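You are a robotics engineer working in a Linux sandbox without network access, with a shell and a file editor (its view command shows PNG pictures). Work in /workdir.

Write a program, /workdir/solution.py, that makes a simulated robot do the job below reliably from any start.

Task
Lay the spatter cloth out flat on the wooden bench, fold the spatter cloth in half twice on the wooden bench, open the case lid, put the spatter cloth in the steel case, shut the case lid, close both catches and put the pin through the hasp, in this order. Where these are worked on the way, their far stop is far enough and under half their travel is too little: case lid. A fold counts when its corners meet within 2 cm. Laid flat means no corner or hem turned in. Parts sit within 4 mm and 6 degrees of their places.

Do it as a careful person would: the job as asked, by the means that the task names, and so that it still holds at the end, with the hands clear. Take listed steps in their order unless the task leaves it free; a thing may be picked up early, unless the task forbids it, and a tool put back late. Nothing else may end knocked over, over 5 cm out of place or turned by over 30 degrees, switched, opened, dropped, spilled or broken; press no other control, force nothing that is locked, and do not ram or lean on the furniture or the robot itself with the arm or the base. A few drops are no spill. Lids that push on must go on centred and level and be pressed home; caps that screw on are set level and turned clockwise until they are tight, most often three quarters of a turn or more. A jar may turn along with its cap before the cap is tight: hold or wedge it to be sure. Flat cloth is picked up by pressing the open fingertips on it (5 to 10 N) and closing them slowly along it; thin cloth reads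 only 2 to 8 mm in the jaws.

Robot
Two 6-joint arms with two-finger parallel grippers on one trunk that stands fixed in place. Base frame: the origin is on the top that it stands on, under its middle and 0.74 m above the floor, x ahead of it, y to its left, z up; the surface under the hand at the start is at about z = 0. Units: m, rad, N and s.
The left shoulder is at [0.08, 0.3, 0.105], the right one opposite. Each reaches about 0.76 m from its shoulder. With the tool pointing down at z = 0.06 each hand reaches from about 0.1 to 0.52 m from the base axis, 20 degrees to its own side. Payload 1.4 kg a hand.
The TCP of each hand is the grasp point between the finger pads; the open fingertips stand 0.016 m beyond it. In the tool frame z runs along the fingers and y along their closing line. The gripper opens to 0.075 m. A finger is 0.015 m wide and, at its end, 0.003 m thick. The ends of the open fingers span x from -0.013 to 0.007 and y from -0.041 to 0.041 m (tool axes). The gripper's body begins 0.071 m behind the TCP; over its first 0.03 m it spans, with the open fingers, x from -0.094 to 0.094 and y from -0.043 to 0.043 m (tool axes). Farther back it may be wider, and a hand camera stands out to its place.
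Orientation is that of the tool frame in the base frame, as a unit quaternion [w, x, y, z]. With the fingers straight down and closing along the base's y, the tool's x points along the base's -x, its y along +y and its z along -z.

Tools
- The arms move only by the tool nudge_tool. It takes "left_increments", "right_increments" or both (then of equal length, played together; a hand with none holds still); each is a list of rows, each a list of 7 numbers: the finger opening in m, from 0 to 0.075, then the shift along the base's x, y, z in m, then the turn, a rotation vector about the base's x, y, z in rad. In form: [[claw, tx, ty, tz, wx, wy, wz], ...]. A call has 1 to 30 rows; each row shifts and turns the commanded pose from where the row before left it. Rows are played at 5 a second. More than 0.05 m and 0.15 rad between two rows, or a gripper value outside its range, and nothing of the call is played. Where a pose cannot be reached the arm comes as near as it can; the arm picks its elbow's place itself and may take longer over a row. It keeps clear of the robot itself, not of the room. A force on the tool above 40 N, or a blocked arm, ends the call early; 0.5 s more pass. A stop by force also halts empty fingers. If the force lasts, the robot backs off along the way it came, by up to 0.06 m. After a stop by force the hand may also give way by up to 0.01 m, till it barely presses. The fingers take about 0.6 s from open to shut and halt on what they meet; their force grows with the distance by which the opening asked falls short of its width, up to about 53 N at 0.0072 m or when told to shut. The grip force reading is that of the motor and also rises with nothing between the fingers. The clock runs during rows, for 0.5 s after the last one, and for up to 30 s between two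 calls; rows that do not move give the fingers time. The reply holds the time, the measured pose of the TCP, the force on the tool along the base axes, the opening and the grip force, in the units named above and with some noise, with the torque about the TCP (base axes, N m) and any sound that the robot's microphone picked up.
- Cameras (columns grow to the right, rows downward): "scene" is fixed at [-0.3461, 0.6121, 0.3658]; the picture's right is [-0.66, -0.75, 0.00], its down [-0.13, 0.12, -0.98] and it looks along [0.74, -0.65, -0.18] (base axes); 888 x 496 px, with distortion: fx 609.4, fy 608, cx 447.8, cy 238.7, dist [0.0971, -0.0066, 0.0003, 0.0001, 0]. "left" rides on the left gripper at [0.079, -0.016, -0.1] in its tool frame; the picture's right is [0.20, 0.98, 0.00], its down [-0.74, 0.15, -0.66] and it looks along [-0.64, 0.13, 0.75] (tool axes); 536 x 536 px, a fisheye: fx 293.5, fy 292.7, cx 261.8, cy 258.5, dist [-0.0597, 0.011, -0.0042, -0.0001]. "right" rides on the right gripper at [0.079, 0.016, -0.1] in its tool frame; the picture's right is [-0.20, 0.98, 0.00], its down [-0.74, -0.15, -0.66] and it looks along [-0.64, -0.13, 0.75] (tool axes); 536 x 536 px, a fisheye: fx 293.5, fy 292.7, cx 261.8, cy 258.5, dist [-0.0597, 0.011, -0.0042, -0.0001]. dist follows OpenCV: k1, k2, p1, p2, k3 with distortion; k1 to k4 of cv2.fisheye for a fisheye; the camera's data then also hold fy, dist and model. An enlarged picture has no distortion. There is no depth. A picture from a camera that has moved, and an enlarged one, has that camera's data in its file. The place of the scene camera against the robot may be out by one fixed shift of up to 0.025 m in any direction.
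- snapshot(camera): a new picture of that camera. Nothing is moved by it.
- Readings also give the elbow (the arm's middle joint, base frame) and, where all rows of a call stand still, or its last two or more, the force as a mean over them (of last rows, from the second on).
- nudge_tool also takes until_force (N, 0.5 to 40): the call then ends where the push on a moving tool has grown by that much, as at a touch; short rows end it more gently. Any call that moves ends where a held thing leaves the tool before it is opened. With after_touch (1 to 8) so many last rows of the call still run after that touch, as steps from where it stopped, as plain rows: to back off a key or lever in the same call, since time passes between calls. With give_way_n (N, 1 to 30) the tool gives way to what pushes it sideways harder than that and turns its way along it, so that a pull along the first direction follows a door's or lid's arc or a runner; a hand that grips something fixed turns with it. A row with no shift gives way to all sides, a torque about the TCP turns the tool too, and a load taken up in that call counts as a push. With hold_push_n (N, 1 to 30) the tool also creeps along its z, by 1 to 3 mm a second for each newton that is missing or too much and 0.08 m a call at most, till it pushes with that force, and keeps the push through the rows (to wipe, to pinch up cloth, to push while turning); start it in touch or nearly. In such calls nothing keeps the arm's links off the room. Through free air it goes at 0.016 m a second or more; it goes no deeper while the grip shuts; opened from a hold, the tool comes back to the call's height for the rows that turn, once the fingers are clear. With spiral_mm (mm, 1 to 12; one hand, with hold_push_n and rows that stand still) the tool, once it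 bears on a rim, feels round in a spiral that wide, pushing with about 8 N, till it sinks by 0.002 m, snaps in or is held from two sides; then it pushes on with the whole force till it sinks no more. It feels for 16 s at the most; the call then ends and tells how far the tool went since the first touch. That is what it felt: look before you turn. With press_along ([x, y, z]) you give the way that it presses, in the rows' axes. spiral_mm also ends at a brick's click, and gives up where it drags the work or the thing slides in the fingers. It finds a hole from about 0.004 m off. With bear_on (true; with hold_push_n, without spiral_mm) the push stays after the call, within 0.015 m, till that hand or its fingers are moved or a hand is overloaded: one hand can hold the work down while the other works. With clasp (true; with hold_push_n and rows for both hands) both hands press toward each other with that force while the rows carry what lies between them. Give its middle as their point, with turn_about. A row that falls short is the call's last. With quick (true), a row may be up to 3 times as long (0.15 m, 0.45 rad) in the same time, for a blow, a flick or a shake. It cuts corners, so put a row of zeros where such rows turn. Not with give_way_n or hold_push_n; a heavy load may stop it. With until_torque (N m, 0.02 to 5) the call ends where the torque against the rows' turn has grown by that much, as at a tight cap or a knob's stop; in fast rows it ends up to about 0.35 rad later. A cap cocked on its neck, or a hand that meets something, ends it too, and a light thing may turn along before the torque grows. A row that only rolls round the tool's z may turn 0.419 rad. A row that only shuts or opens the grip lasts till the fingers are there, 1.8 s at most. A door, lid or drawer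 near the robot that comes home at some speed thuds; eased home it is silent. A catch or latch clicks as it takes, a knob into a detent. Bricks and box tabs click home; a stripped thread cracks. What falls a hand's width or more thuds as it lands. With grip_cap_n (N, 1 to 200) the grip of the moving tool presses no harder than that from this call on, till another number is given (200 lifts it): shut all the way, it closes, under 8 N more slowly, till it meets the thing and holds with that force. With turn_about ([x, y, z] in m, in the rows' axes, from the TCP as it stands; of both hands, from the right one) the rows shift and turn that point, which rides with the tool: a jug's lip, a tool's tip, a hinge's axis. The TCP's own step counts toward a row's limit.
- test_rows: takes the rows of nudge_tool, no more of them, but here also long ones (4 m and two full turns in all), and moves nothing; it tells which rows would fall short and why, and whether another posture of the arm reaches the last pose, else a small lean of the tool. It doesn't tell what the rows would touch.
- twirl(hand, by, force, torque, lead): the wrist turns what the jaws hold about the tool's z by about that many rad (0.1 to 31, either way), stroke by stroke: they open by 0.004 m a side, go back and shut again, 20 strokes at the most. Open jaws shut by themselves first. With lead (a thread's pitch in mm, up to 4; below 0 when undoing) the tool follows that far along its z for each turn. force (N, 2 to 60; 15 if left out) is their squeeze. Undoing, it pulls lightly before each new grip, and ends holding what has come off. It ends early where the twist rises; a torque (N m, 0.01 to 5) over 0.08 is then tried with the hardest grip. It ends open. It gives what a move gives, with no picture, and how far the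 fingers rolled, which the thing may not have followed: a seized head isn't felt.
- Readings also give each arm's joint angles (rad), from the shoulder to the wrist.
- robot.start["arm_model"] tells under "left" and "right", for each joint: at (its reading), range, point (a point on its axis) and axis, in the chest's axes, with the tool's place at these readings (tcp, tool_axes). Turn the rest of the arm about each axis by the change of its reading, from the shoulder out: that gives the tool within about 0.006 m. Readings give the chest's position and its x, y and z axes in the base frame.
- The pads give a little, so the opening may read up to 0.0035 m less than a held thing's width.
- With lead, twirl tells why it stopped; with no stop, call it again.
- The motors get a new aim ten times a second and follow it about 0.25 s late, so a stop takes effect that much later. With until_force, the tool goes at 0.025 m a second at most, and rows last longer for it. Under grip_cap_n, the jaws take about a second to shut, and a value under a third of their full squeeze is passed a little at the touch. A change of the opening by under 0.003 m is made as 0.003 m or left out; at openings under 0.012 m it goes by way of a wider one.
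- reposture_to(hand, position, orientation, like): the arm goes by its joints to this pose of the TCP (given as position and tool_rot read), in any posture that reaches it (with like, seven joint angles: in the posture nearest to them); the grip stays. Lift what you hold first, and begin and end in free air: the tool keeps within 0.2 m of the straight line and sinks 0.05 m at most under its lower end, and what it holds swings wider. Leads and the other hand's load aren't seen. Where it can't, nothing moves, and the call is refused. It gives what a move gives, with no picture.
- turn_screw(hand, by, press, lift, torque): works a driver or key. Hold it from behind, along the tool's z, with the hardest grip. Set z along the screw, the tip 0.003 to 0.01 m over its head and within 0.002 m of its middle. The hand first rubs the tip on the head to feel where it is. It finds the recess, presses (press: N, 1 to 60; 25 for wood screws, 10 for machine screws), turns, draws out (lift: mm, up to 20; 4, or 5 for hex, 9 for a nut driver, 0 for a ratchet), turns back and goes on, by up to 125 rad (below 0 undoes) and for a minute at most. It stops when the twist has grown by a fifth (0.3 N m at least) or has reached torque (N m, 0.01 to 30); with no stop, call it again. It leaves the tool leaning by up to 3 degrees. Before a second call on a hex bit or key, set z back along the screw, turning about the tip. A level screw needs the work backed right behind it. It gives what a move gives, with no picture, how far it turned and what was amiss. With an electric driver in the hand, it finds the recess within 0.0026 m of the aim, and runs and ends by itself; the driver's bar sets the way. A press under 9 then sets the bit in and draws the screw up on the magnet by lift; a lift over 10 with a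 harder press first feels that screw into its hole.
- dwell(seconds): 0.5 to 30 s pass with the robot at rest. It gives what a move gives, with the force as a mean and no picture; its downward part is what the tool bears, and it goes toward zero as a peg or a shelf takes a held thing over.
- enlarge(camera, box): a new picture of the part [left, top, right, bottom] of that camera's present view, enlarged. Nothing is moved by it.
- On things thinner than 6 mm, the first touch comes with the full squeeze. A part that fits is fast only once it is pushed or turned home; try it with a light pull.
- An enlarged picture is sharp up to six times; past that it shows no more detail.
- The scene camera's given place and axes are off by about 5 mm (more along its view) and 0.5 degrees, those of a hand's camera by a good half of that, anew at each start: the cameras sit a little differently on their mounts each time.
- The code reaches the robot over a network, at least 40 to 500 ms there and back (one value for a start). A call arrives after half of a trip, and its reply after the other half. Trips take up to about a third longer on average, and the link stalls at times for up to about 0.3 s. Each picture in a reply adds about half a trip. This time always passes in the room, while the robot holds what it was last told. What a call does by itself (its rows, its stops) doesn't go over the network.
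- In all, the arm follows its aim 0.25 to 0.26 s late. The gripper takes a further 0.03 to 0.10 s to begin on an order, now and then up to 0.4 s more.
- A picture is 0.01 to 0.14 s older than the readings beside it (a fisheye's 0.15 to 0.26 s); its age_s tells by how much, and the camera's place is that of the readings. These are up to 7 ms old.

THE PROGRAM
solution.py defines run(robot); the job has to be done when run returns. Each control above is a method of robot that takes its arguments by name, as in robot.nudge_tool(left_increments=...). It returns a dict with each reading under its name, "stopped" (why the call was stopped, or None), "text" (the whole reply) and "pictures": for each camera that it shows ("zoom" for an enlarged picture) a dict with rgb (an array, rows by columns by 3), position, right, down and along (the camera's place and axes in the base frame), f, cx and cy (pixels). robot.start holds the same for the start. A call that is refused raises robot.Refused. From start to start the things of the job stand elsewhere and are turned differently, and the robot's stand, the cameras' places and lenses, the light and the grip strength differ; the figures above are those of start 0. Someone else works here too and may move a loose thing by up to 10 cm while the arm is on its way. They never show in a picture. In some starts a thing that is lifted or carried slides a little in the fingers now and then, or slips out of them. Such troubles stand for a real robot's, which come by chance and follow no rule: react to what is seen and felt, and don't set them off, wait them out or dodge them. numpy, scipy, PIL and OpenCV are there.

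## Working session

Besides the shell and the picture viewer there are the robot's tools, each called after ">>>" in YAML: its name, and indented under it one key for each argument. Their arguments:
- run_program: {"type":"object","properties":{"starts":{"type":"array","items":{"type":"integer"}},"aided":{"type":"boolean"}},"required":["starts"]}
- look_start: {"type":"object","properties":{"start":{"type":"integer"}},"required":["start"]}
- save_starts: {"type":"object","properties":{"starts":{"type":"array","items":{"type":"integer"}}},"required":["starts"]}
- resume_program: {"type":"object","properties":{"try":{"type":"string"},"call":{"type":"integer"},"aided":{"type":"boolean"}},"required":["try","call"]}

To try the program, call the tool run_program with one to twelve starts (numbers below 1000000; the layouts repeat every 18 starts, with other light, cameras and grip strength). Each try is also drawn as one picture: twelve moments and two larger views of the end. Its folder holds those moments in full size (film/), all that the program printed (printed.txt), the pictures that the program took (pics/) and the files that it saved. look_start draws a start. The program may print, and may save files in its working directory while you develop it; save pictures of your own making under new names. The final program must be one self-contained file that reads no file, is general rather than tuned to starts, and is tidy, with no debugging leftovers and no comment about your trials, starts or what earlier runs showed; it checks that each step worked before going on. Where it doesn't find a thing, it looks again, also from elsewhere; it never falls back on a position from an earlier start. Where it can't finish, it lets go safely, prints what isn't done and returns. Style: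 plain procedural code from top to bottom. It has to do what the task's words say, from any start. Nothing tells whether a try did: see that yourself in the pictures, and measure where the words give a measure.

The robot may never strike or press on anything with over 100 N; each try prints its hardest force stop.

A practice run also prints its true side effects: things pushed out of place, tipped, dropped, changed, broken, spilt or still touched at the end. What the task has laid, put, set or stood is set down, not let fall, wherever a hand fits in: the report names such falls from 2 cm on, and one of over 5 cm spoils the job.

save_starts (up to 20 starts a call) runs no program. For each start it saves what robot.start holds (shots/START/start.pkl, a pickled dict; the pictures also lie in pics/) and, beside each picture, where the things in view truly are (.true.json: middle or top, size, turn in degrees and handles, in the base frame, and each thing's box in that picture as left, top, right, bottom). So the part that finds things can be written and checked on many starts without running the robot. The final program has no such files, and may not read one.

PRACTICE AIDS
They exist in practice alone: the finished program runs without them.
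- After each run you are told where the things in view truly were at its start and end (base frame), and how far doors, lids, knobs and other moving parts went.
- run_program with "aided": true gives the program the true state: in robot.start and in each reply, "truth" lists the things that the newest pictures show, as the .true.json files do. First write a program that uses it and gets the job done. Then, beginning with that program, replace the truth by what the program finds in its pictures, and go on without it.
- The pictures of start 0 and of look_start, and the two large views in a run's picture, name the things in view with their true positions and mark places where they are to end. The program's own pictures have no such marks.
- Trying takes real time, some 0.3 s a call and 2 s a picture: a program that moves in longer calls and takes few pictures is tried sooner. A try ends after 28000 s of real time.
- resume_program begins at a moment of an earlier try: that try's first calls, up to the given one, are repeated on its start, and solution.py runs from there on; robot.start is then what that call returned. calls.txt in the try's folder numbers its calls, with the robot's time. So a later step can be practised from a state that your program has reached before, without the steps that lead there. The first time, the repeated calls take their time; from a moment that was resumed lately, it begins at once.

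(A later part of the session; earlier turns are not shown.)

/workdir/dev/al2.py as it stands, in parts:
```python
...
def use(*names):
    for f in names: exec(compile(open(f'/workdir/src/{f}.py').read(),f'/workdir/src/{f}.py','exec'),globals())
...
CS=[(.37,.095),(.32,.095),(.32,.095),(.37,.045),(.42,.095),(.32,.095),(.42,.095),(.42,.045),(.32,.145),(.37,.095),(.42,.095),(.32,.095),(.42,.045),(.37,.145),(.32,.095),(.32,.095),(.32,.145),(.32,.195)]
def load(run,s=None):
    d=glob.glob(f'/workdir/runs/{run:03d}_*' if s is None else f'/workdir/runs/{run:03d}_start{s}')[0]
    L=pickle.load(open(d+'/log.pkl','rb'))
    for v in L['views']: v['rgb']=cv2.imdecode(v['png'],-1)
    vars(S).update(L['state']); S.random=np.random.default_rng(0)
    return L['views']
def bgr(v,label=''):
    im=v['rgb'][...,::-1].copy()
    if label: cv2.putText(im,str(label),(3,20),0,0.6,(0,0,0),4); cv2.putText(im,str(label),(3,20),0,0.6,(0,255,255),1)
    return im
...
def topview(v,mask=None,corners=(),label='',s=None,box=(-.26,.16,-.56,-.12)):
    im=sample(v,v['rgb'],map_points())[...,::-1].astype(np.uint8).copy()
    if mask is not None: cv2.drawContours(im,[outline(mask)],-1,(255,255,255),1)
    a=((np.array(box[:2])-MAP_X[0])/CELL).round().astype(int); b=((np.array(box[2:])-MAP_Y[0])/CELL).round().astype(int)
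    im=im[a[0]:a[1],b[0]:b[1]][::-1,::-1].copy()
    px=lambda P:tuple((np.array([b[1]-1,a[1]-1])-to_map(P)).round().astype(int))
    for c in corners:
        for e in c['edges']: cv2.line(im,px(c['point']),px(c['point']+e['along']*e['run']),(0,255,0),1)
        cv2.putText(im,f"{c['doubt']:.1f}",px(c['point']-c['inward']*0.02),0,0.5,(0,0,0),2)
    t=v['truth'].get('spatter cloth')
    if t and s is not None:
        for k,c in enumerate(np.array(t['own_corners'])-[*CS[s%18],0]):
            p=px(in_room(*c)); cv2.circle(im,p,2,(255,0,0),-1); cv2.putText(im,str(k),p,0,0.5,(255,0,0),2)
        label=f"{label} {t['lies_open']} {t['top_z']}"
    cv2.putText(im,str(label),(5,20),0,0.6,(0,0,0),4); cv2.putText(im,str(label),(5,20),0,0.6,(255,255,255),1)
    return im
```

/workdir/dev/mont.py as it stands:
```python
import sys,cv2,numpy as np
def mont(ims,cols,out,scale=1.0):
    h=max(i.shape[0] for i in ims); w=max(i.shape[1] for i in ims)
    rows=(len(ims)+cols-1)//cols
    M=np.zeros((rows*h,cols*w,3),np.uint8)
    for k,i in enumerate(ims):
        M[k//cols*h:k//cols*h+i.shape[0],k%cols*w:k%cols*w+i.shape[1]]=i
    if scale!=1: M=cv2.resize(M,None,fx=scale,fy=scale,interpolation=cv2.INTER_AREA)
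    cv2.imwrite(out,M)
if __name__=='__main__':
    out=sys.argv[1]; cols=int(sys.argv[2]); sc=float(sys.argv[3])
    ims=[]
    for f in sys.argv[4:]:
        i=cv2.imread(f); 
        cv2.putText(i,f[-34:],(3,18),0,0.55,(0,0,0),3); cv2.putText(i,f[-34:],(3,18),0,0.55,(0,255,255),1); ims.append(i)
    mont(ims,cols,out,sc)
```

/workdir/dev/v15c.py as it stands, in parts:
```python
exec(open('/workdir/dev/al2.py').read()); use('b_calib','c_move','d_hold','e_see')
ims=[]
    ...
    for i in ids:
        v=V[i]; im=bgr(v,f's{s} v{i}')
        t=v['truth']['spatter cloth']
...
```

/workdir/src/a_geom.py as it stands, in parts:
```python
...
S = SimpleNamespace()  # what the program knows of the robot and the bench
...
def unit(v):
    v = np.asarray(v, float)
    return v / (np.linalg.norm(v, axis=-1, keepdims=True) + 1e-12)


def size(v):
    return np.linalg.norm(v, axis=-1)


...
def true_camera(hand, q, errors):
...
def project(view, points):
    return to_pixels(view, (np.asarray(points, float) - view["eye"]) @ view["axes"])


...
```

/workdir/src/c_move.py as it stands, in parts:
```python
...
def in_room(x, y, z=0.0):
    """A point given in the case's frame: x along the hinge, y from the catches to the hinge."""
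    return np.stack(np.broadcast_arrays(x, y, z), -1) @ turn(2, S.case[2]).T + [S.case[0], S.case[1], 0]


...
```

View /workdir/dev/a.png

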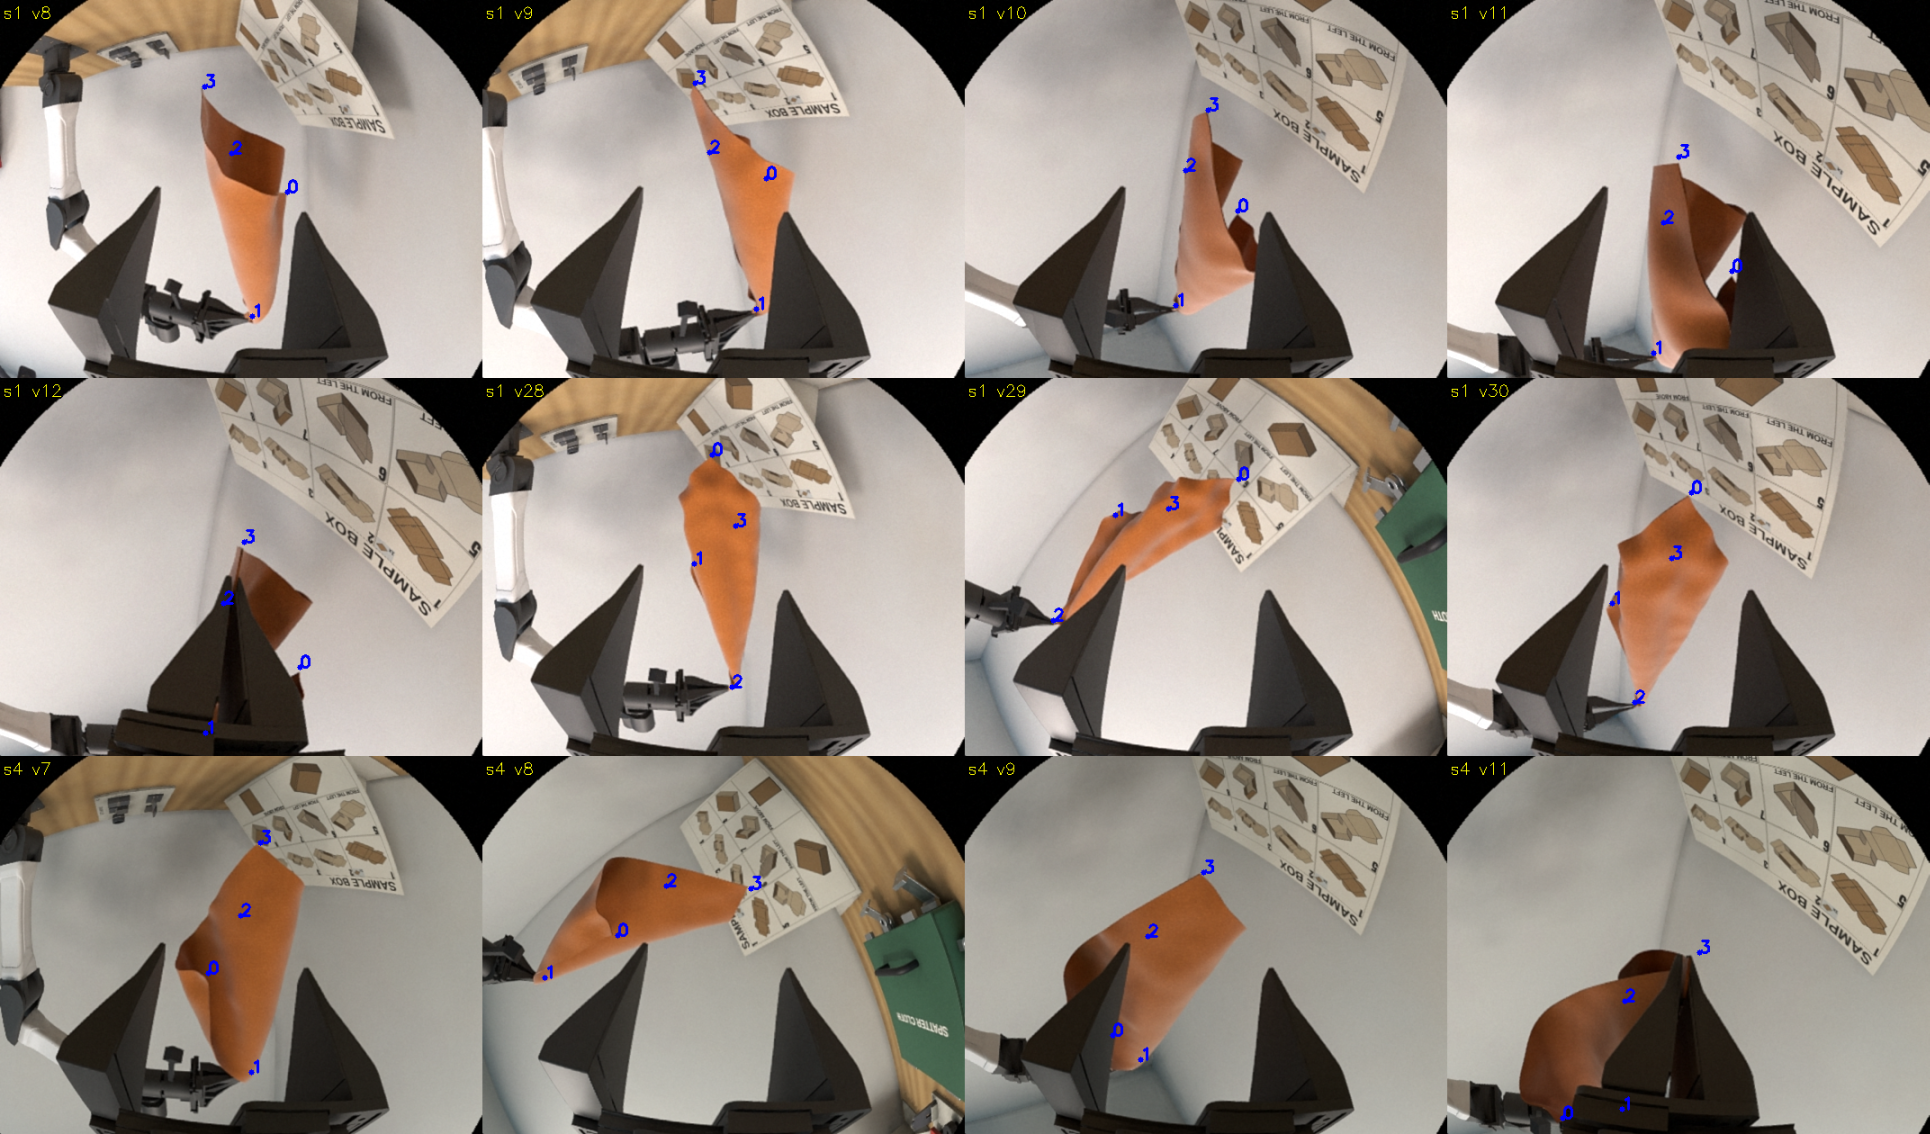

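```bash
cd /workdir; cat > dev/v15d.py <<'E'
exec(open('/workdir/dev/al2.py').read()); use('b_calib','c_move','d_hold','e_see')
ims=[]
for s,ids in ((1,(8,28,29)),(4,(7,8)),(8,(7,8,27,28)),(17,(25,26,42))):
    V=load(15,s)
    for i in ids:
        v=V[i]; im=bgr(v)
        t=v['truth']['spatter cloth']; C=np.array([in_room(*c) for c in np.array(t['own_corners'])-[*CS[s],0]]); U=project(v,C)
        m=(U.max(0)+U.min(0))/2; h=np.ptp(U,axis=0).max()/2+15; k=230/h
        M=np.array([[k,0,230-k*m[0]],[0,k,230-k*m[1]]]); im=cv2.warpAffine(im,M,(460,460),flags=cv2.INTER_CUBIC)
        g=np.clip((im.astype(float)/255)**0.8*255,0,255).astype(np.uint8)
        for j,u in enumerate((U-m)*k+230): cv2.circle(g,tuple(u.round().astype(int)),2,(255,0,0),-1); cv2.putText(g,str(j),tuple(u.round().astype(int)+6),0,0.5,(255,0,0),1)
        cv2.putText(g,f's{s} v{i}',(3,20),0,0.6,(0,0,0),2)
        ims.append(g)
mont(ims,4,'/workdir/dev/a.png',1)
E
python3 dev/v15d.py; python3 -c "
import json,glob
f=glob.glob('/workdir/shots/1/pics/*right*.true.json')[0]
for t in json.load(open(f)):
    if 'cloth' in t['name']: print(t)
"
```

```text
Traceback (most recent call last):
  File "<string>", line 5, in <module>
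    if 'cloth' in t['name']: print(t)
                  ~^^^^^^^^
TypeError: string indices must be integers, not 'str'
```

View /workdir/dev/a.png

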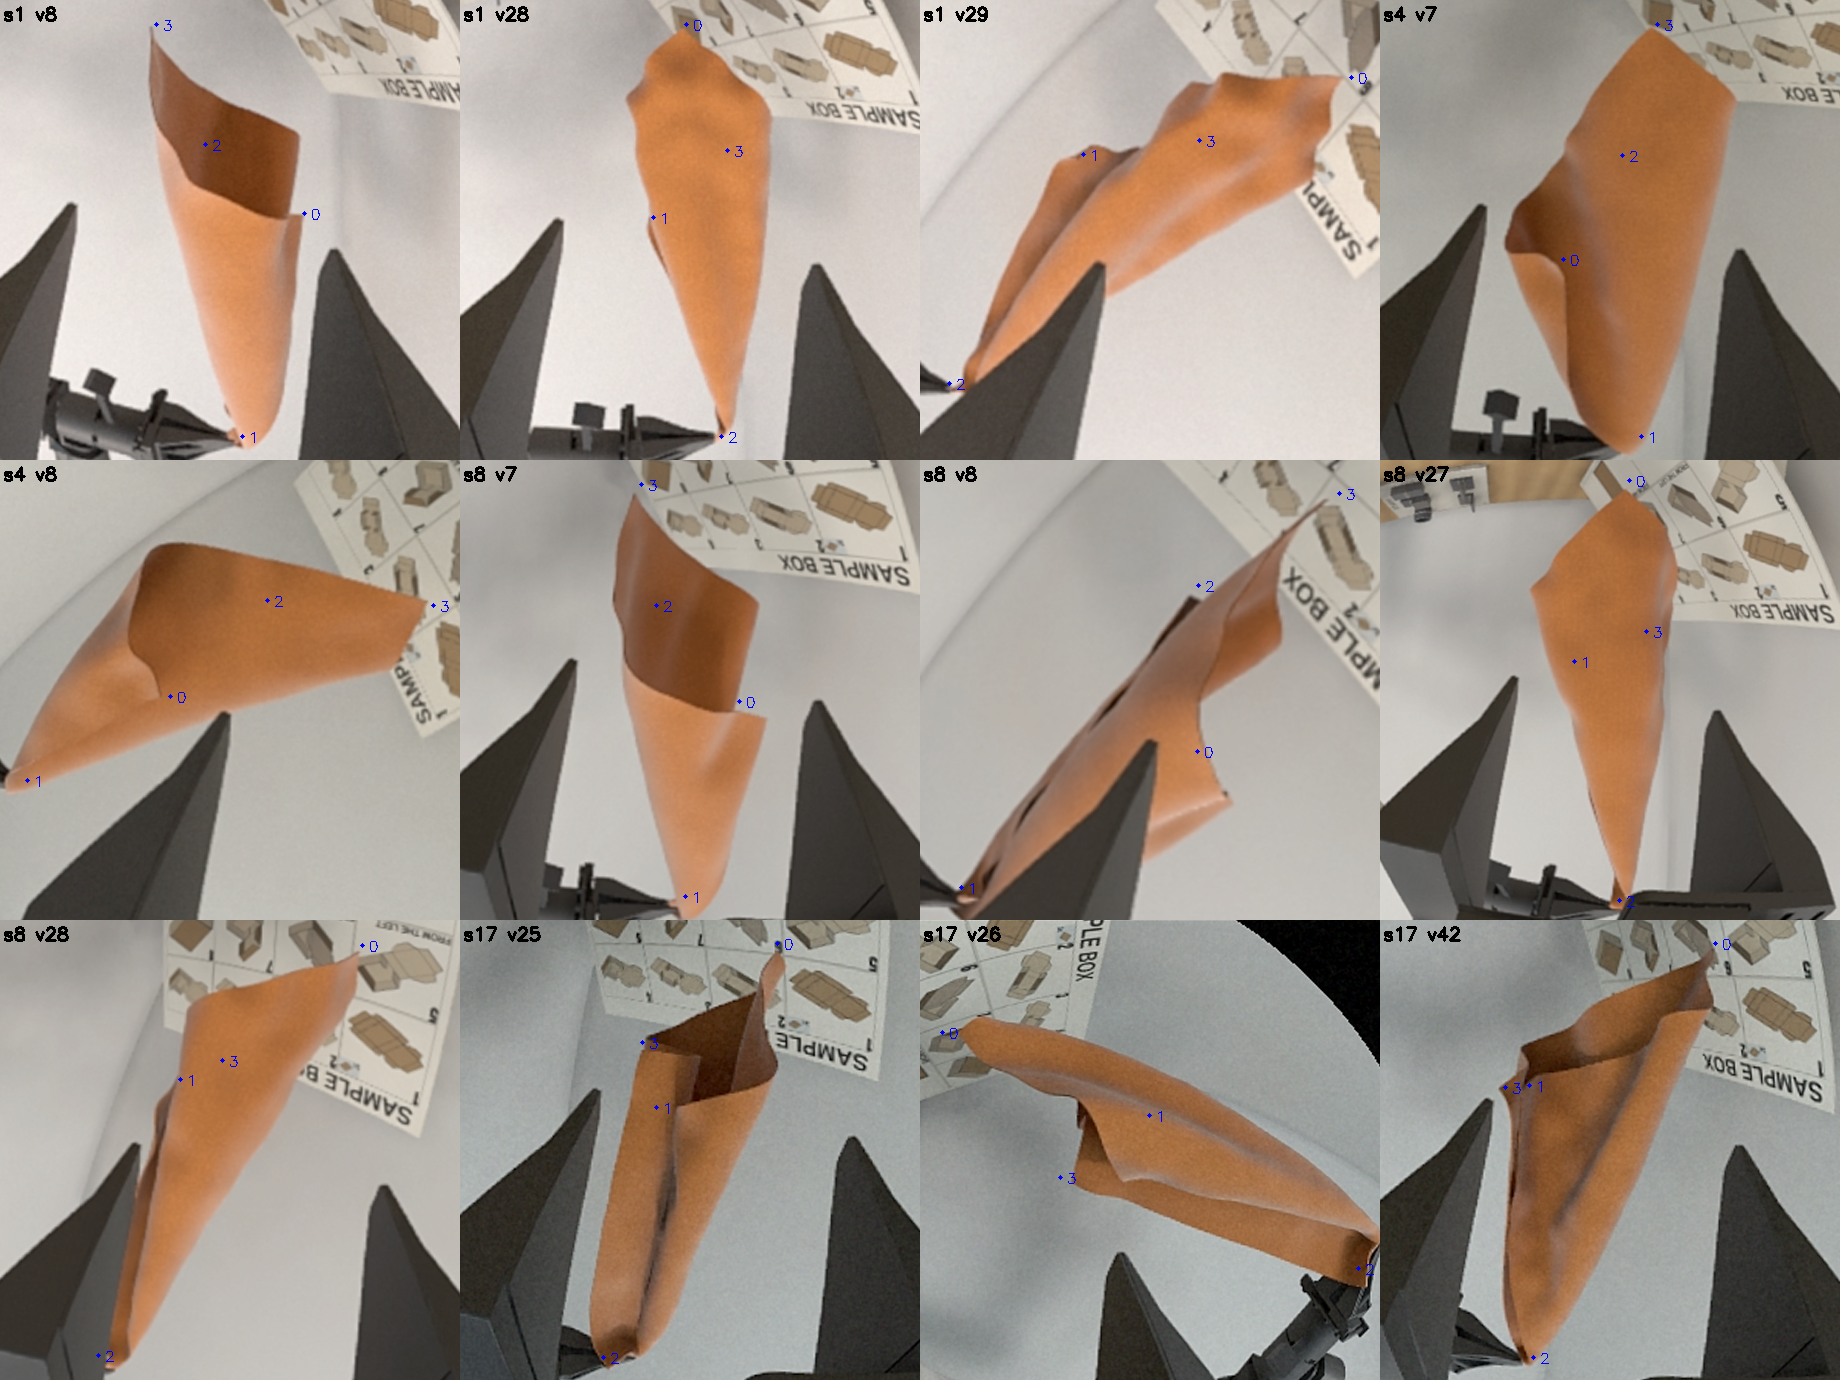

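```bash
cd /workdir
ls runs/*/pics | grep -i zoom | head -30; for d in runs/00[2-7]*; do echo $d $(ls $d/pics | wc -l) $(ls $d/pics | grep -c zoom); done; python3 -c "
import json,glob
for f in sorted(glob.glob('/workdir/shots/1/pics/*.true.json')):
    d=json.load(open(f)); print(f); 
    for t in (d['things'] if 'things' in d else d):
        if any(k in t['name'] for k in ('case','pin','catch','hasp','cloth')): print(t)
"; cat src/b_calib.py
```

```text
014_zoom.json
014_zoom.png
runs/002_start9 6 0
runs/003_start0 8 0
runs/004_start0 26 2
runs/005_start0 94 0
runs/005_start2 94 0
runs/005_start7 94 0
runs/007_start0 32 0
runs/007_start2 32 0
runs/007_start7 30 0
/workdir/shots/1/pics/000_left.true.json
{'name': 'spatter cloth', 'centre': [0.239, -0.253, 0.018], 'corners': [[0.128, -0.244, 0.001], [0.304, -0.342, 0.001], [0.341, -0.216, 0.003], [0.171, -0.159, 0.001]], 'top_z': 0.072, 'own_corners': [[0.292, -0.187, 0.001], [0.304, -0.342, 0.001], [0.251, -0.241, 0.054], [0.171, -0.159, 0.001]], 'lies_open': 0.29}
{'name': 'case lid', 'centre': [0.32, 0.088, 0.054], 'handles': [[0.32, 0.03, 0.081]], 'moves': 'turns', 'axis': [-1.0, 0.0, 0.0], 'pivot': [0.32, 0.21, 0.05], 'now': -0.0, 'shut_open': [0.0, 102.0], 'box': [-48, -45, 188, 232]}
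{'name': 'steel case', 'top': [0.32, 0.095, 0.004], 'size': [0.212, 0.212], 'yaw': 0.0}
{'name': 'locking pin', 'centre': [0.138, 0.087, 0.008], 'size': [0.015, 0.015, 0.05], 'yaw': -28.0, 'tilt': 90, 'foot_top_z': [0.0, 0.015]}
{'name': 'heel pin', 'centre': [0.21, 0.39, 0.025], 'size': [0.027, 0.027, 0.026], 'yaw': -90.0, 'tilt': 0, 'foot_top_z': [0.012, 0.038], 'box': [428, -18, 495, 39]}
{'name': 'steel case', 'centre': [0.306, 0.083, 0.025], 'size': [0.252, 0.247, 0.05], 'yaw': 0.0, 'tilt': 0, 'foot_top_z': [0.0, 0.05], 'box': [96, -47, 201, 206]}
{'name': 'heel pin', 'centre': [0.21, 0.446, 0.025], 'size': [0.027, 0.027, 0.026], 'yaw': -90.0, 'tilt': 0, 'foot_top_z': [0.012, 0.038], 'box': [475, 12, 533, 78]}
{'name': 'far case catch', 'centre': [0.39, -0.053, 0.03], 'handles': [[0.39, -0.07, 0.033]], 'moves': 'turns', 'axis': [1.0, 0.0, 0.0], 'pivot': [0.39, -0.023, 0.015], 'now': 50.0, 'shut_open': [0.0, 50.0]}
/workdir/shots/1/pics/000_right.true.json
{'name': 'spatter cloth', 'centre': [0.239, -0.253, 0.018], 'corners': [[0.128, -0.244, 0.001], [0.304, -0.342, 0.001], [0.341, -0.216, 0.003], [0.171, -0.159, 0.001]], 'top_z': 0.072, 'own_corners': [[0.292, -0.187, 0.001], [0.304, -0.342, 0.001], [0.251, -0.241, 0.054], [0.171, -0.159, 0.001]], 'lies_open': 0.29, 'box': [92, -38, 443, 110]}
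{'name': 'case lid', 'centre': [0.32, 0.088, 0.054], 'handles': [[0.32, 0.03, 0.081]], 'moves': 'turns', 'axis': [-1.0, 0.0, 0.0], 'pivot': [0.32, 0.21, 0.05], 'now': -0.0, 'shut_open': [0.0, 102.0], 'box': [513, 94, 568, 200]}
{'name': 'steel case', 'top': [0.32, 0.095, 0.004], 'size': [0.212, 0.212], 'yaw': 0.0}
{'name': 'locking pin', 'centre': [0.138, 0.087, 0.008], 'size': [0.015, 0.015, 0.05], 'yaw': -28.0, 'tilt': 90, 'foot_top_z': [0.0, 0.015]}
{'name': 'heel pin', 'centre': [0.21, 0.39, 0.025], 'size': [0.027, 0.027, 0.026], 'yaw': -90.0, 'tilt': 0, 'foot_top_z': [0.012, 0.038]}
{'name': 'steel case', 'centre': [0.306, 0.083, 0.025], 'size': [0.252, 0.247, 0.05], 'yaw': 0.0, 'tilt': 0, 'foot_top_z': [0.0, 0.05], 'box': [447, 3, 568, 197]}
{'name': 'heel pin', 'centre': [0.21, 0.446, 0.025], 'size': [0.027, 0.027, 0.026], 'yaw': -90.0, 'tilt': 0, 'foot_top_z': [0.012, 0.038]}
{'name': 'far case catch', 'centre': [0.39, -0.053, 0.03], 'handles': [[0.39, -0.07, 0.033]], 'moves': 'turns', 'axis': [1.0, 0.0, 0.0], 'pivot': [0.39, -0.023, 0.015], 'now': 50.0, 'shut_open': [0.0, 50.0], 'box': [486, 106, 532, 168]}
/workdir/shots/1/pics/000_scene.true.json
{'name': 'spatter cloth', 'centre': [0.239, -0.253, 0.018], 'corners': [[0.128, -0.244, 0.001], [0.304, -0.342, 0.001], [0.341, -0.216, 0.003], [0.171, -0.159, 0.001]], 'top_z': 0.072, 'own_corners': [[0.292, -0.187, 0.001], [0.304, -0.342, 0.001], [0.251, -0.241, 0.054], [0.171, -0.159, 0.001]], 'lies_open': 0.29, 'box': [323, 254, 436, 310]}
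{'name': 'case lid', 'centre': [0.32, 0.088, 0.054], 'handles': [[0.32, 0.03, 0.081]], 'moves': 'turns', 'axis': [-1.0, 0.0, 0.0], 'pivot': [0.32, 0.21, 0.05], 'now': -0.0, 'shut_open': [0.0, 102.0], 'box': [236, 318, 422, 429]}
{'name': 'steel case', 'top': [0.32, 0.095, 0.004], 'size': [0.212, 0.212], 'yaw': 0.0}
{'name': 'locking pin', 'centre': [0.138, 0.087, 0.008], 'size': [0.015, 0.015, 0.05], 'yaw': -28.0, 'tilt': 90, 'foot_top_z': [0.0, 0.015], 'box': [454, 367, 471, 391]}
{'name': 'heel pin', 'centre': [0.21, 0.39, 0.025], 'size': [0.027, 0.027, 0.026], 'yaw': -90.0, 'tilt': 0, 'foot_top_z': [0.012, 0.038]}
{'name': 'steel case', 'centre': [0.306, 0.083, 0.025], 'size': [0.252, 0.247, 0.05], 'yaw': 0.0, 'tilt': 0, 'foot_top_z': [0.0, 0.05], 'box': [239, 342, 427, 465]}
{'name': 'heel pin', 'centre': [0.21, 0.446, 0.025], 'size': [0.027, 0.027, 0.026], 'yaw': -90.0, 'tilt': 0, 'foot_top_z': [0.012, 0.038]}
{'name': 'far case catch', 'centre': [0.39, -0.053, 0.03], 'handles': [[0.39, -0.07, 0.033]], 'moves': 'turns', 'axis': [1.0, 0.0, 0.0], 'pivot': [0.39, -0.023, 0.015], 'now': 50.0, 'shut_open': [0.0, 50.0], 'box': [278, 321, 299, 330]}


# ---------------------------------------------------------------- finding the case and the arms' errors

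CASE_HALF, CASE_TOP = 0.112, 0.054
ERROR_SPREAD = np.r_[np.radians([0.4, 0.7, 0.9, 2.5, 1.8, 2.3]), 0.012, 0.005, 0.005,
                     [0.003] * 3, np.radians([0.3, 0.3, 0.3, 0.3, 0.9])]


def blobs(mask, least=1):
    """The connected parts of a mask, largest first."""
    _, labels, stats, _ = cv2.connectedComponentsWithStats(mask.astype(np.uint8))
    area = stats[1:, cv2.CC_STAT_AREA]
    return [labels == k + 1 for k in np.argsort(-area) if area[k] >= least]


def outline(mask):
    return max(cv2.findContours(mask.astype(np.uint8), cv2.RETR_EXTERNAL, cv2.CHAIN_APPROX_NONE)[0], key=len)[:, 0]


def greenness(rgb):
    rgb = rgb.astype(np.float32)
    return (rgb[..., 1] - rgb[..., 0]) / (rgb.mean(-1) + 20)


def case_mask(view):
    parts = blobs(cv2.GaussianBlur(greenness(view["rgb"]), (0, 0), 1) > 0.14, 1500)
    return parts[0] if parts else None


def case_outline(view):
    """Camera rays along the line where the green case stands out against the wood."""
    mask = case_mask(view)
    if mask is None:
        return np.zeros((0, 3))
    line = outline(mask).astype(float)
    along = unit(np.roll(line, -5, 0) - np.roll(line, 5, 0))[::4]
    line, out = line[::4], along[:, ::-1] * [-1, 1]
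    steps = np.arange(-4, 5.01, 0.5)
    probes = (line[:, None] + out[:, None] * steps[:, None])[..., ::-1].transpose(2, 0, 1)
    red, green = (map_coordinates(view["rgb"][..., k].astype(float), probes, order=1) for k in (0, 1))
    tint = green - red
    inside, outside = tint[:, :3].mean(1), tint[:, -3:].mean(1)
    good = (inside > 4 + 0.1 * green[:, 1]) & (outside < -3 - 0.06 * red[:, -2])
    good &= size(line - [view["cx"], view["cy"]]) < 275
    share = np.clip((tint[good] - outside[good, None]) / (inside - outside)[good, None], 0, 1)
    return to_rays(view, line[good] + out[good] * (steps[0] + 0.5 * (share.sum(1, keepdims=True) - 0.5)))


def outline_miss(eye, directions, case):
    """The angle by which each ray passes outside the shut case at (x, y, yaw)."""
    R = turn(2, case[2])
    half = np.array([CASE_HALF, CASE_HALF, CASE_TOP / 2])
    eye, directions = (eye - [case[0], case[1], half[2]]) @ R, directions @ R
    planes = []
    for i, j, k in ((0, 1, 2), (1, 2, 0), (2, 0, 1)):
        for a, b in ((1, 1), (1, -1), (-1, 1), (-1, -1)):
            if (a * eye[i] > half[i]) != (b * eye[j] > half[j]):
                normal = np.zeros(3)
                normal[i], normal[j] = a * abs(b * half[j] - eye[j]), b * abs(a * half[i] - eye[i])
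                planes.append(unit(normal))
    return (directions @ np.transpose(planes)).max(1)


def fingertip_pixels(views):
    """The two open fingertips: the top ends of what is dark in every picture of one hand."""
    bright = np.percentile([v["rgb"].max(-1) for v in views], 80, axis=0).astype(np.float32)
    view = dict(views[0])
    view["eye"], view["axes"] = true_camera(view["hand"], view["q"], 0 * ERROR_SPREAD)
    p, R = forward(view["hand"], view["q"])
    found = []
    for side in (-1, 1):
        tip = np.array([0.0065, side * 0.0395, 0.016])
        u, v = project(view, p + R @ tip).astype(int) - 25
        window = cv2.resize(bright[v:v + 50, u:u + 50], None, fx=4, fy=4, interpolation=cv2.INTER_CUBIC)
        dark = blobs(window < (np.median(window[:40]) + np.percentile(window[-40:], 15)) / 2)
        if dark:
            rows, columns = np.nonzero(dark[0])
            top = columns[rows < rows.min() + 8].mean(), rows.min()
            found.append((tip, (np.array(top) + 0.5) / 4 - 0.5 + [u, v]))
    return found


def fit_errors(views, case, rest):
    """Both arms' errors and the case's place, from its outline in all views. rest: the joints at the start."""
    lines = [case_outline(v) for v in views]
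    views = [(v, line) for v, line in zip(views, lines) if len(line) > 15]
    tips = {h: fingertip_pixels([v for v, _ in views if v["hand"] == h]) for h in SIDE}

    def misses(x, scale):
        out = []
        for hand, errors in zip(SIDE, x[3:].reshape(2, -1)):
            own = [(v, line) for v, line in views if v["hand"] == hand]
            eyes, axes = true_camera(hand, np.array([v["q"] for v, _ in own]), errors)
            for (_, line), eye, A in zip(own, eyes, axes):
                miss = outline_miss(eye, line @ A.T, x[:3]) / scale
                out.append(np.sign(miss) * np.sqrt(np.log1p(miss ** 2) * 16 / len(line)))
            view = dict(own[0][0], eye=eyes[0], axes=axes[0])
            p, R = true_tool(hand, view["q"], errors)
            out += [(project(view, p + R @ tip) - pixel) / 0.7 for tip, pixel in tips[hand]]
            out += [errors / ERROR_SPREAD, (true_tool(hand, rest[hand], errors)[0] - forward(hand, rest[hand])[0]) / 0.004]
        return np.concatenate(out)

    x = np.r_[case, 0 * ERROR_SPREAD, 0 * ERROR_SPREAD]
    for scale in (0.04, 0.01, 0.003):
        x = least_squares(misses, x, x_scale=np.r_[0.02, 0.02, 0.05, ERROR_SPREAD, ERROR_SPREAD], args=(scale,),
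                          max_nfev=15).x
    errors = dict(zip(SIDE, x[3:].reshape(2, -1)))
    left_over = []
    for v, line in views:
        eye, A = true_camera(v["hand"], v["q"], errors[v["hand"]])
        left_over.append(np.median(abs(outline_miss(eye, line @ A.T, x[:3]))))
    return x[:3], errors, np.array(left_over)
```

```bash
cd /workdir; cat > dev/vc.py <<'E'
exec(open('/workdir/dev/al2.py').read()); use('b_calib','c_move','d_hold','e_see')
# best crops of the case's front from stored views
c=[]
for run,s in [(15,1),(15,3),(15,4),(15,7),(13,1),(13,2),(13,3),(13,4),(13,8),(13,9),(8,0),(8,1),(8,2),(8,3)]:
    try: V=load(run,s)
    except Exception as e: print(run,s,e); continue
    for i,v in enumerate(V):
        if 'hand' not in v: continue
        if run==8: v['eye'],v['axes']=true_camera(v['hand'],v['q'],S.errors[v['hand']])
        for name,P in (('near',in_room(-.07,-.14,.035)),('hasp',in_room(0,-.125,.05))):
            u=project(v,P); d=size(P-v['eye'])
            if np.hypot(u[0]-v['cx'],u[1]-v['cy'])<225 and u[1]<300:
                k=0.06/d*293; M=np.array([[200/k,0,200-200/k*u[0]],[0,200/k,200-200/k*u[1]]])
                if d<.24: c.append((d,name,run,s,i,unit(v['eye']-P),cv2.warpAffine(bgr(v),M,(400,400),flags=cv2.INTER_CUBIC)))
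ims=[]
for name in ('near','hasp'):
    used=[]
    for d,n,run,s,i,w,im in sorted(c,key=lambda t:t[0]):
        if n==name and all(w@u<.95 for u in used) and len(used)<8:
            used.append(w); cv2.putText(im,f'{d:.2f} {w.round(1)}',(3,20),0,0.6,(0,255,255),2); ims.append(im)
mont(ims,4,'/workdir/dev/a.png',1)
E
python3 dev/vc.py; cat runs/004_start0/pics/014_zoom.json | head -40 | tr -d '\n ' | cut -c1-600
```

```text
{"position":[0.1698,0.0952,0.2989],"right":[0.8524,0.5228,-0.0083],"down":[0.4807,-0.7772,0.4058],"along":[0.2057,-0.3499,-0.9139],"f":396.3,"cx":231.7,"cy":536.7,"age_s":0.215}
```

View /workdir/dev/a.png

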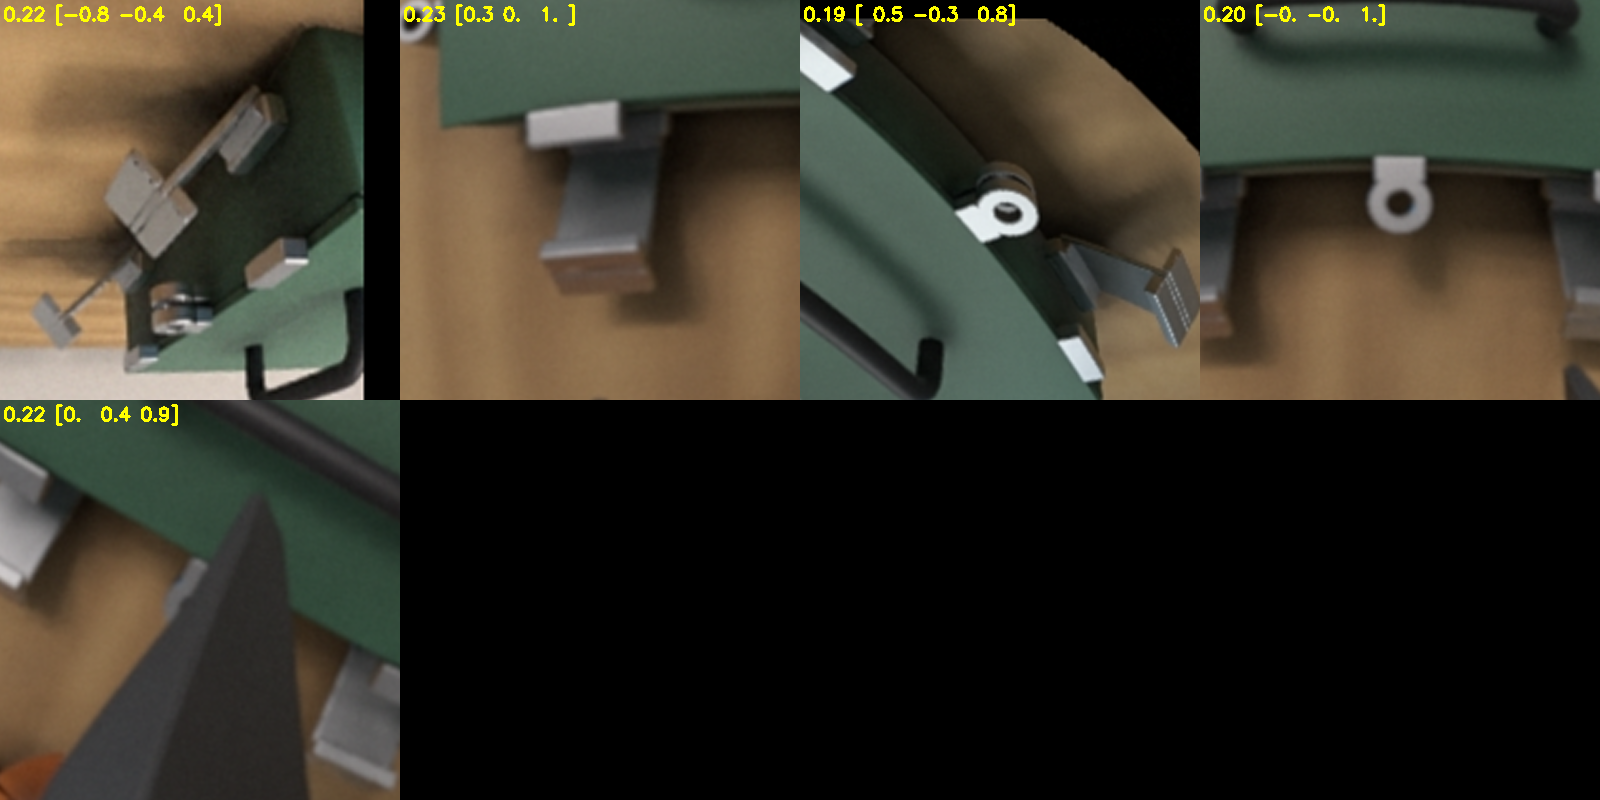

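View /workdir/runs/004_start0/pics/014_zoom.png

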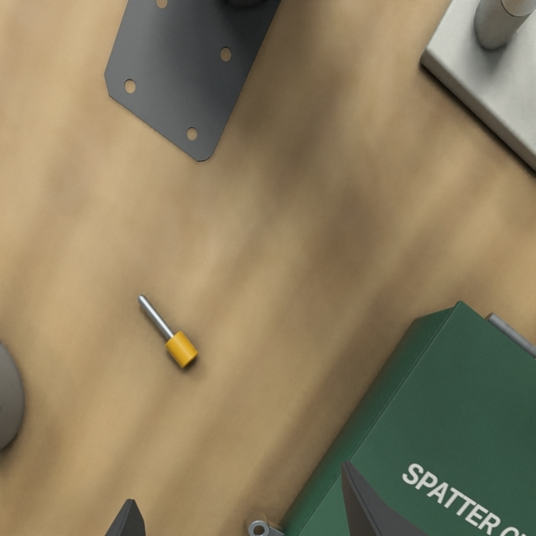

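```bash
cd /workdir; cat src/x6.py; head -c 2500 runs/014_start0/printed.txt; head -c 2500 runs/014_start0/log.txt; python3 -c "
import json,glob
n={}
for f in sorted(glob.glob('/workdir/shots/*/pics/*.true.json')):
    d=json.load(open(f))
    for t in d['things']: n.setdefault(t['name'],t)
for k,t in n.items(): print(k,t.get('centre'),t.get('size'))
for s in range(18):
    for t in json.load(open(f'/workdir/shots/{s}/pics/000_scene.true.json'))['things']:
        if t['name']=='locking pin': print(s,t['centre'],t['yaw'],end='; ')
"; grep -h "pinched" runs/015_start*/log.txt | awk '{print $6}' | tr '\n' ' '
```

```text
def main(robot):
    begin(robot); rng=np.random.default_rng(int(abs(robot.start['left_position'][2])*1e4)); out=[]
    for n in range(150):
        kind=n%3; h='right' if kind==0 else 'left'
        for _ in range(500):
            if kind==0: a=rng.uniform(-1.5,1.5); end=arm_base(h)*[1,1,0]+level(a)*0.05+UP*rng.choice([.02,.02,.06,.15,.3]); beg=end+level(a)*0.2; yaw=a+rng.uniform(-2,2)
            elif kind==1: end=np.array([rng.uniform(.04,.1),rng.uniform(-.2,0),rng.choice([.02,.1,.25])]); beg=end+[.2,0,0]; yaw=rng.uniform(-2.8,0.3)
            else: end=np.array([rng.uniform(.2,.42),-.27,rng.uniform(.03,.3)]); beg=end+[0,.2,0]; yaw=rng.uniform(-2.8,0.3)
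            R=spin(np.r_[rng.normal(size=2)*0.45,0])@hand_axes(yaw)
            if kind: R=spin(np.cross(-UP,unit((end-arm_base(h))*[1,1,0]))*0.6)@R
            P=np.linspace(beg,end,26); q=inverse(h,P,np.broadcast_to(R,(26,3,3)))
            if (joint_room(q)[:18]>0.1).all(): break
        p0,R0=forward(h,joints(h))
        rows=[[0.05,*(beg-p0),*Rotation.from_matrix(R@R0.T).as_rotvec()]]+[[0.05,*(P[1]-P[0]),0,0,0]]*25
        r=robot.test_rows(**{h+'_increments':[list(map(float,x)) for x in rows]})
        out.append((kind,h,q,P,R,joints(OTHER[h]),r['text'],{k:v for k,v in r.items() if k not in('text','pictures','truth')}))
    pickle.dump(out,open('rows.pkl','wb'))

spatter cloth [0.361, -0.178, 0.016] None
wooden bench None [1.65, 0.79]
case lid [0.37, 0.088, 0.054] None
steel case None [0.212, 0.212]
locking pin [0.114, 0.11, 0.008] [0.015, 0.015, 0.05]
bracket rib [0.435, 0.34, 0.041] [0.052, 0.006, 0.062]
clamp nut [0.345, 0.332, 0.022] [0.036, 0.036, 0.024]
clamp strap [0.375, 0.39, 0.025] [0.025, 0.11, 0.01]
box leaflet [0.589, -0.31, 0.133] [0.42, 0.193, 0.265]
heel pin [0.26, 0.39, 0.025] [0.027, 0.027, 0.026]
stop pin [0.2, 0.334, 0.035] [0.025, 0.025, 0.045]
tee weld sample [0.295, -0.465, 0.022] [0.05, 0.036, 0.024]
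far case catch [0.39, -0.053, 0.03] None
butt weld sample [0.26, -0.439, 0.018] [0.028, 0.05, 0.016]
near case catch [0.35, -0.103, 0.03] None
corner weld sample [0.245, -0.495, 0.022] [0.05, 0.028, 0.024]
lap weld sample [0.16, -0.402, 0.018] [0.036, 0.048, 0.016]
0 [0.114, 0.11, 0.008] 70.0; 1 [0.138, 0.087, 0.008] -28.0; 2 [0.157, -0.052, 0.008] -169.0; 3 [0.133, 0.003, 0.008] -171.0; 4 [0.189, 0.137, 0.008] 63.0; 5 [0.11, 0.028, 0.008] 2.0; 6 [0.229, 0.214, 0.008] 146.0; 7 [0.248, 0.154, 0.008] 152.0; 8 [0.156, 0.009, 0.008] -34.0; 9 [0.316, -0.084, 0.008] -116.0; 11 [0.121, 0.053, 0.008] 83.0; 12 [0.244, 0.079, 0.008] 52.0; 13 [0.31, -0.034, 0.008] -85.0; 14 [0.139, 0.125, 0.008] -170.0; 15 [0.08, 0.165, 0.008] 109.0; 16 [0.174, 0.155, 0.008] -119.0; 17 [0.078, 0.104, 0.008] -110.0; 0.0022 0.0025 0.0025 0.0031 0.0018 0.0018 0.0019 0.0019 0 0 0 0 0.0011 0.0022 0.0022 0 0.0017 0.0027 0.0019 0.0017 0.0019 0.0019 0.002 0.0027 0 0.0023 0.0023 0.002 0.0017 0.0026 0.0017 0.0017 0.0026 0.0025 
```

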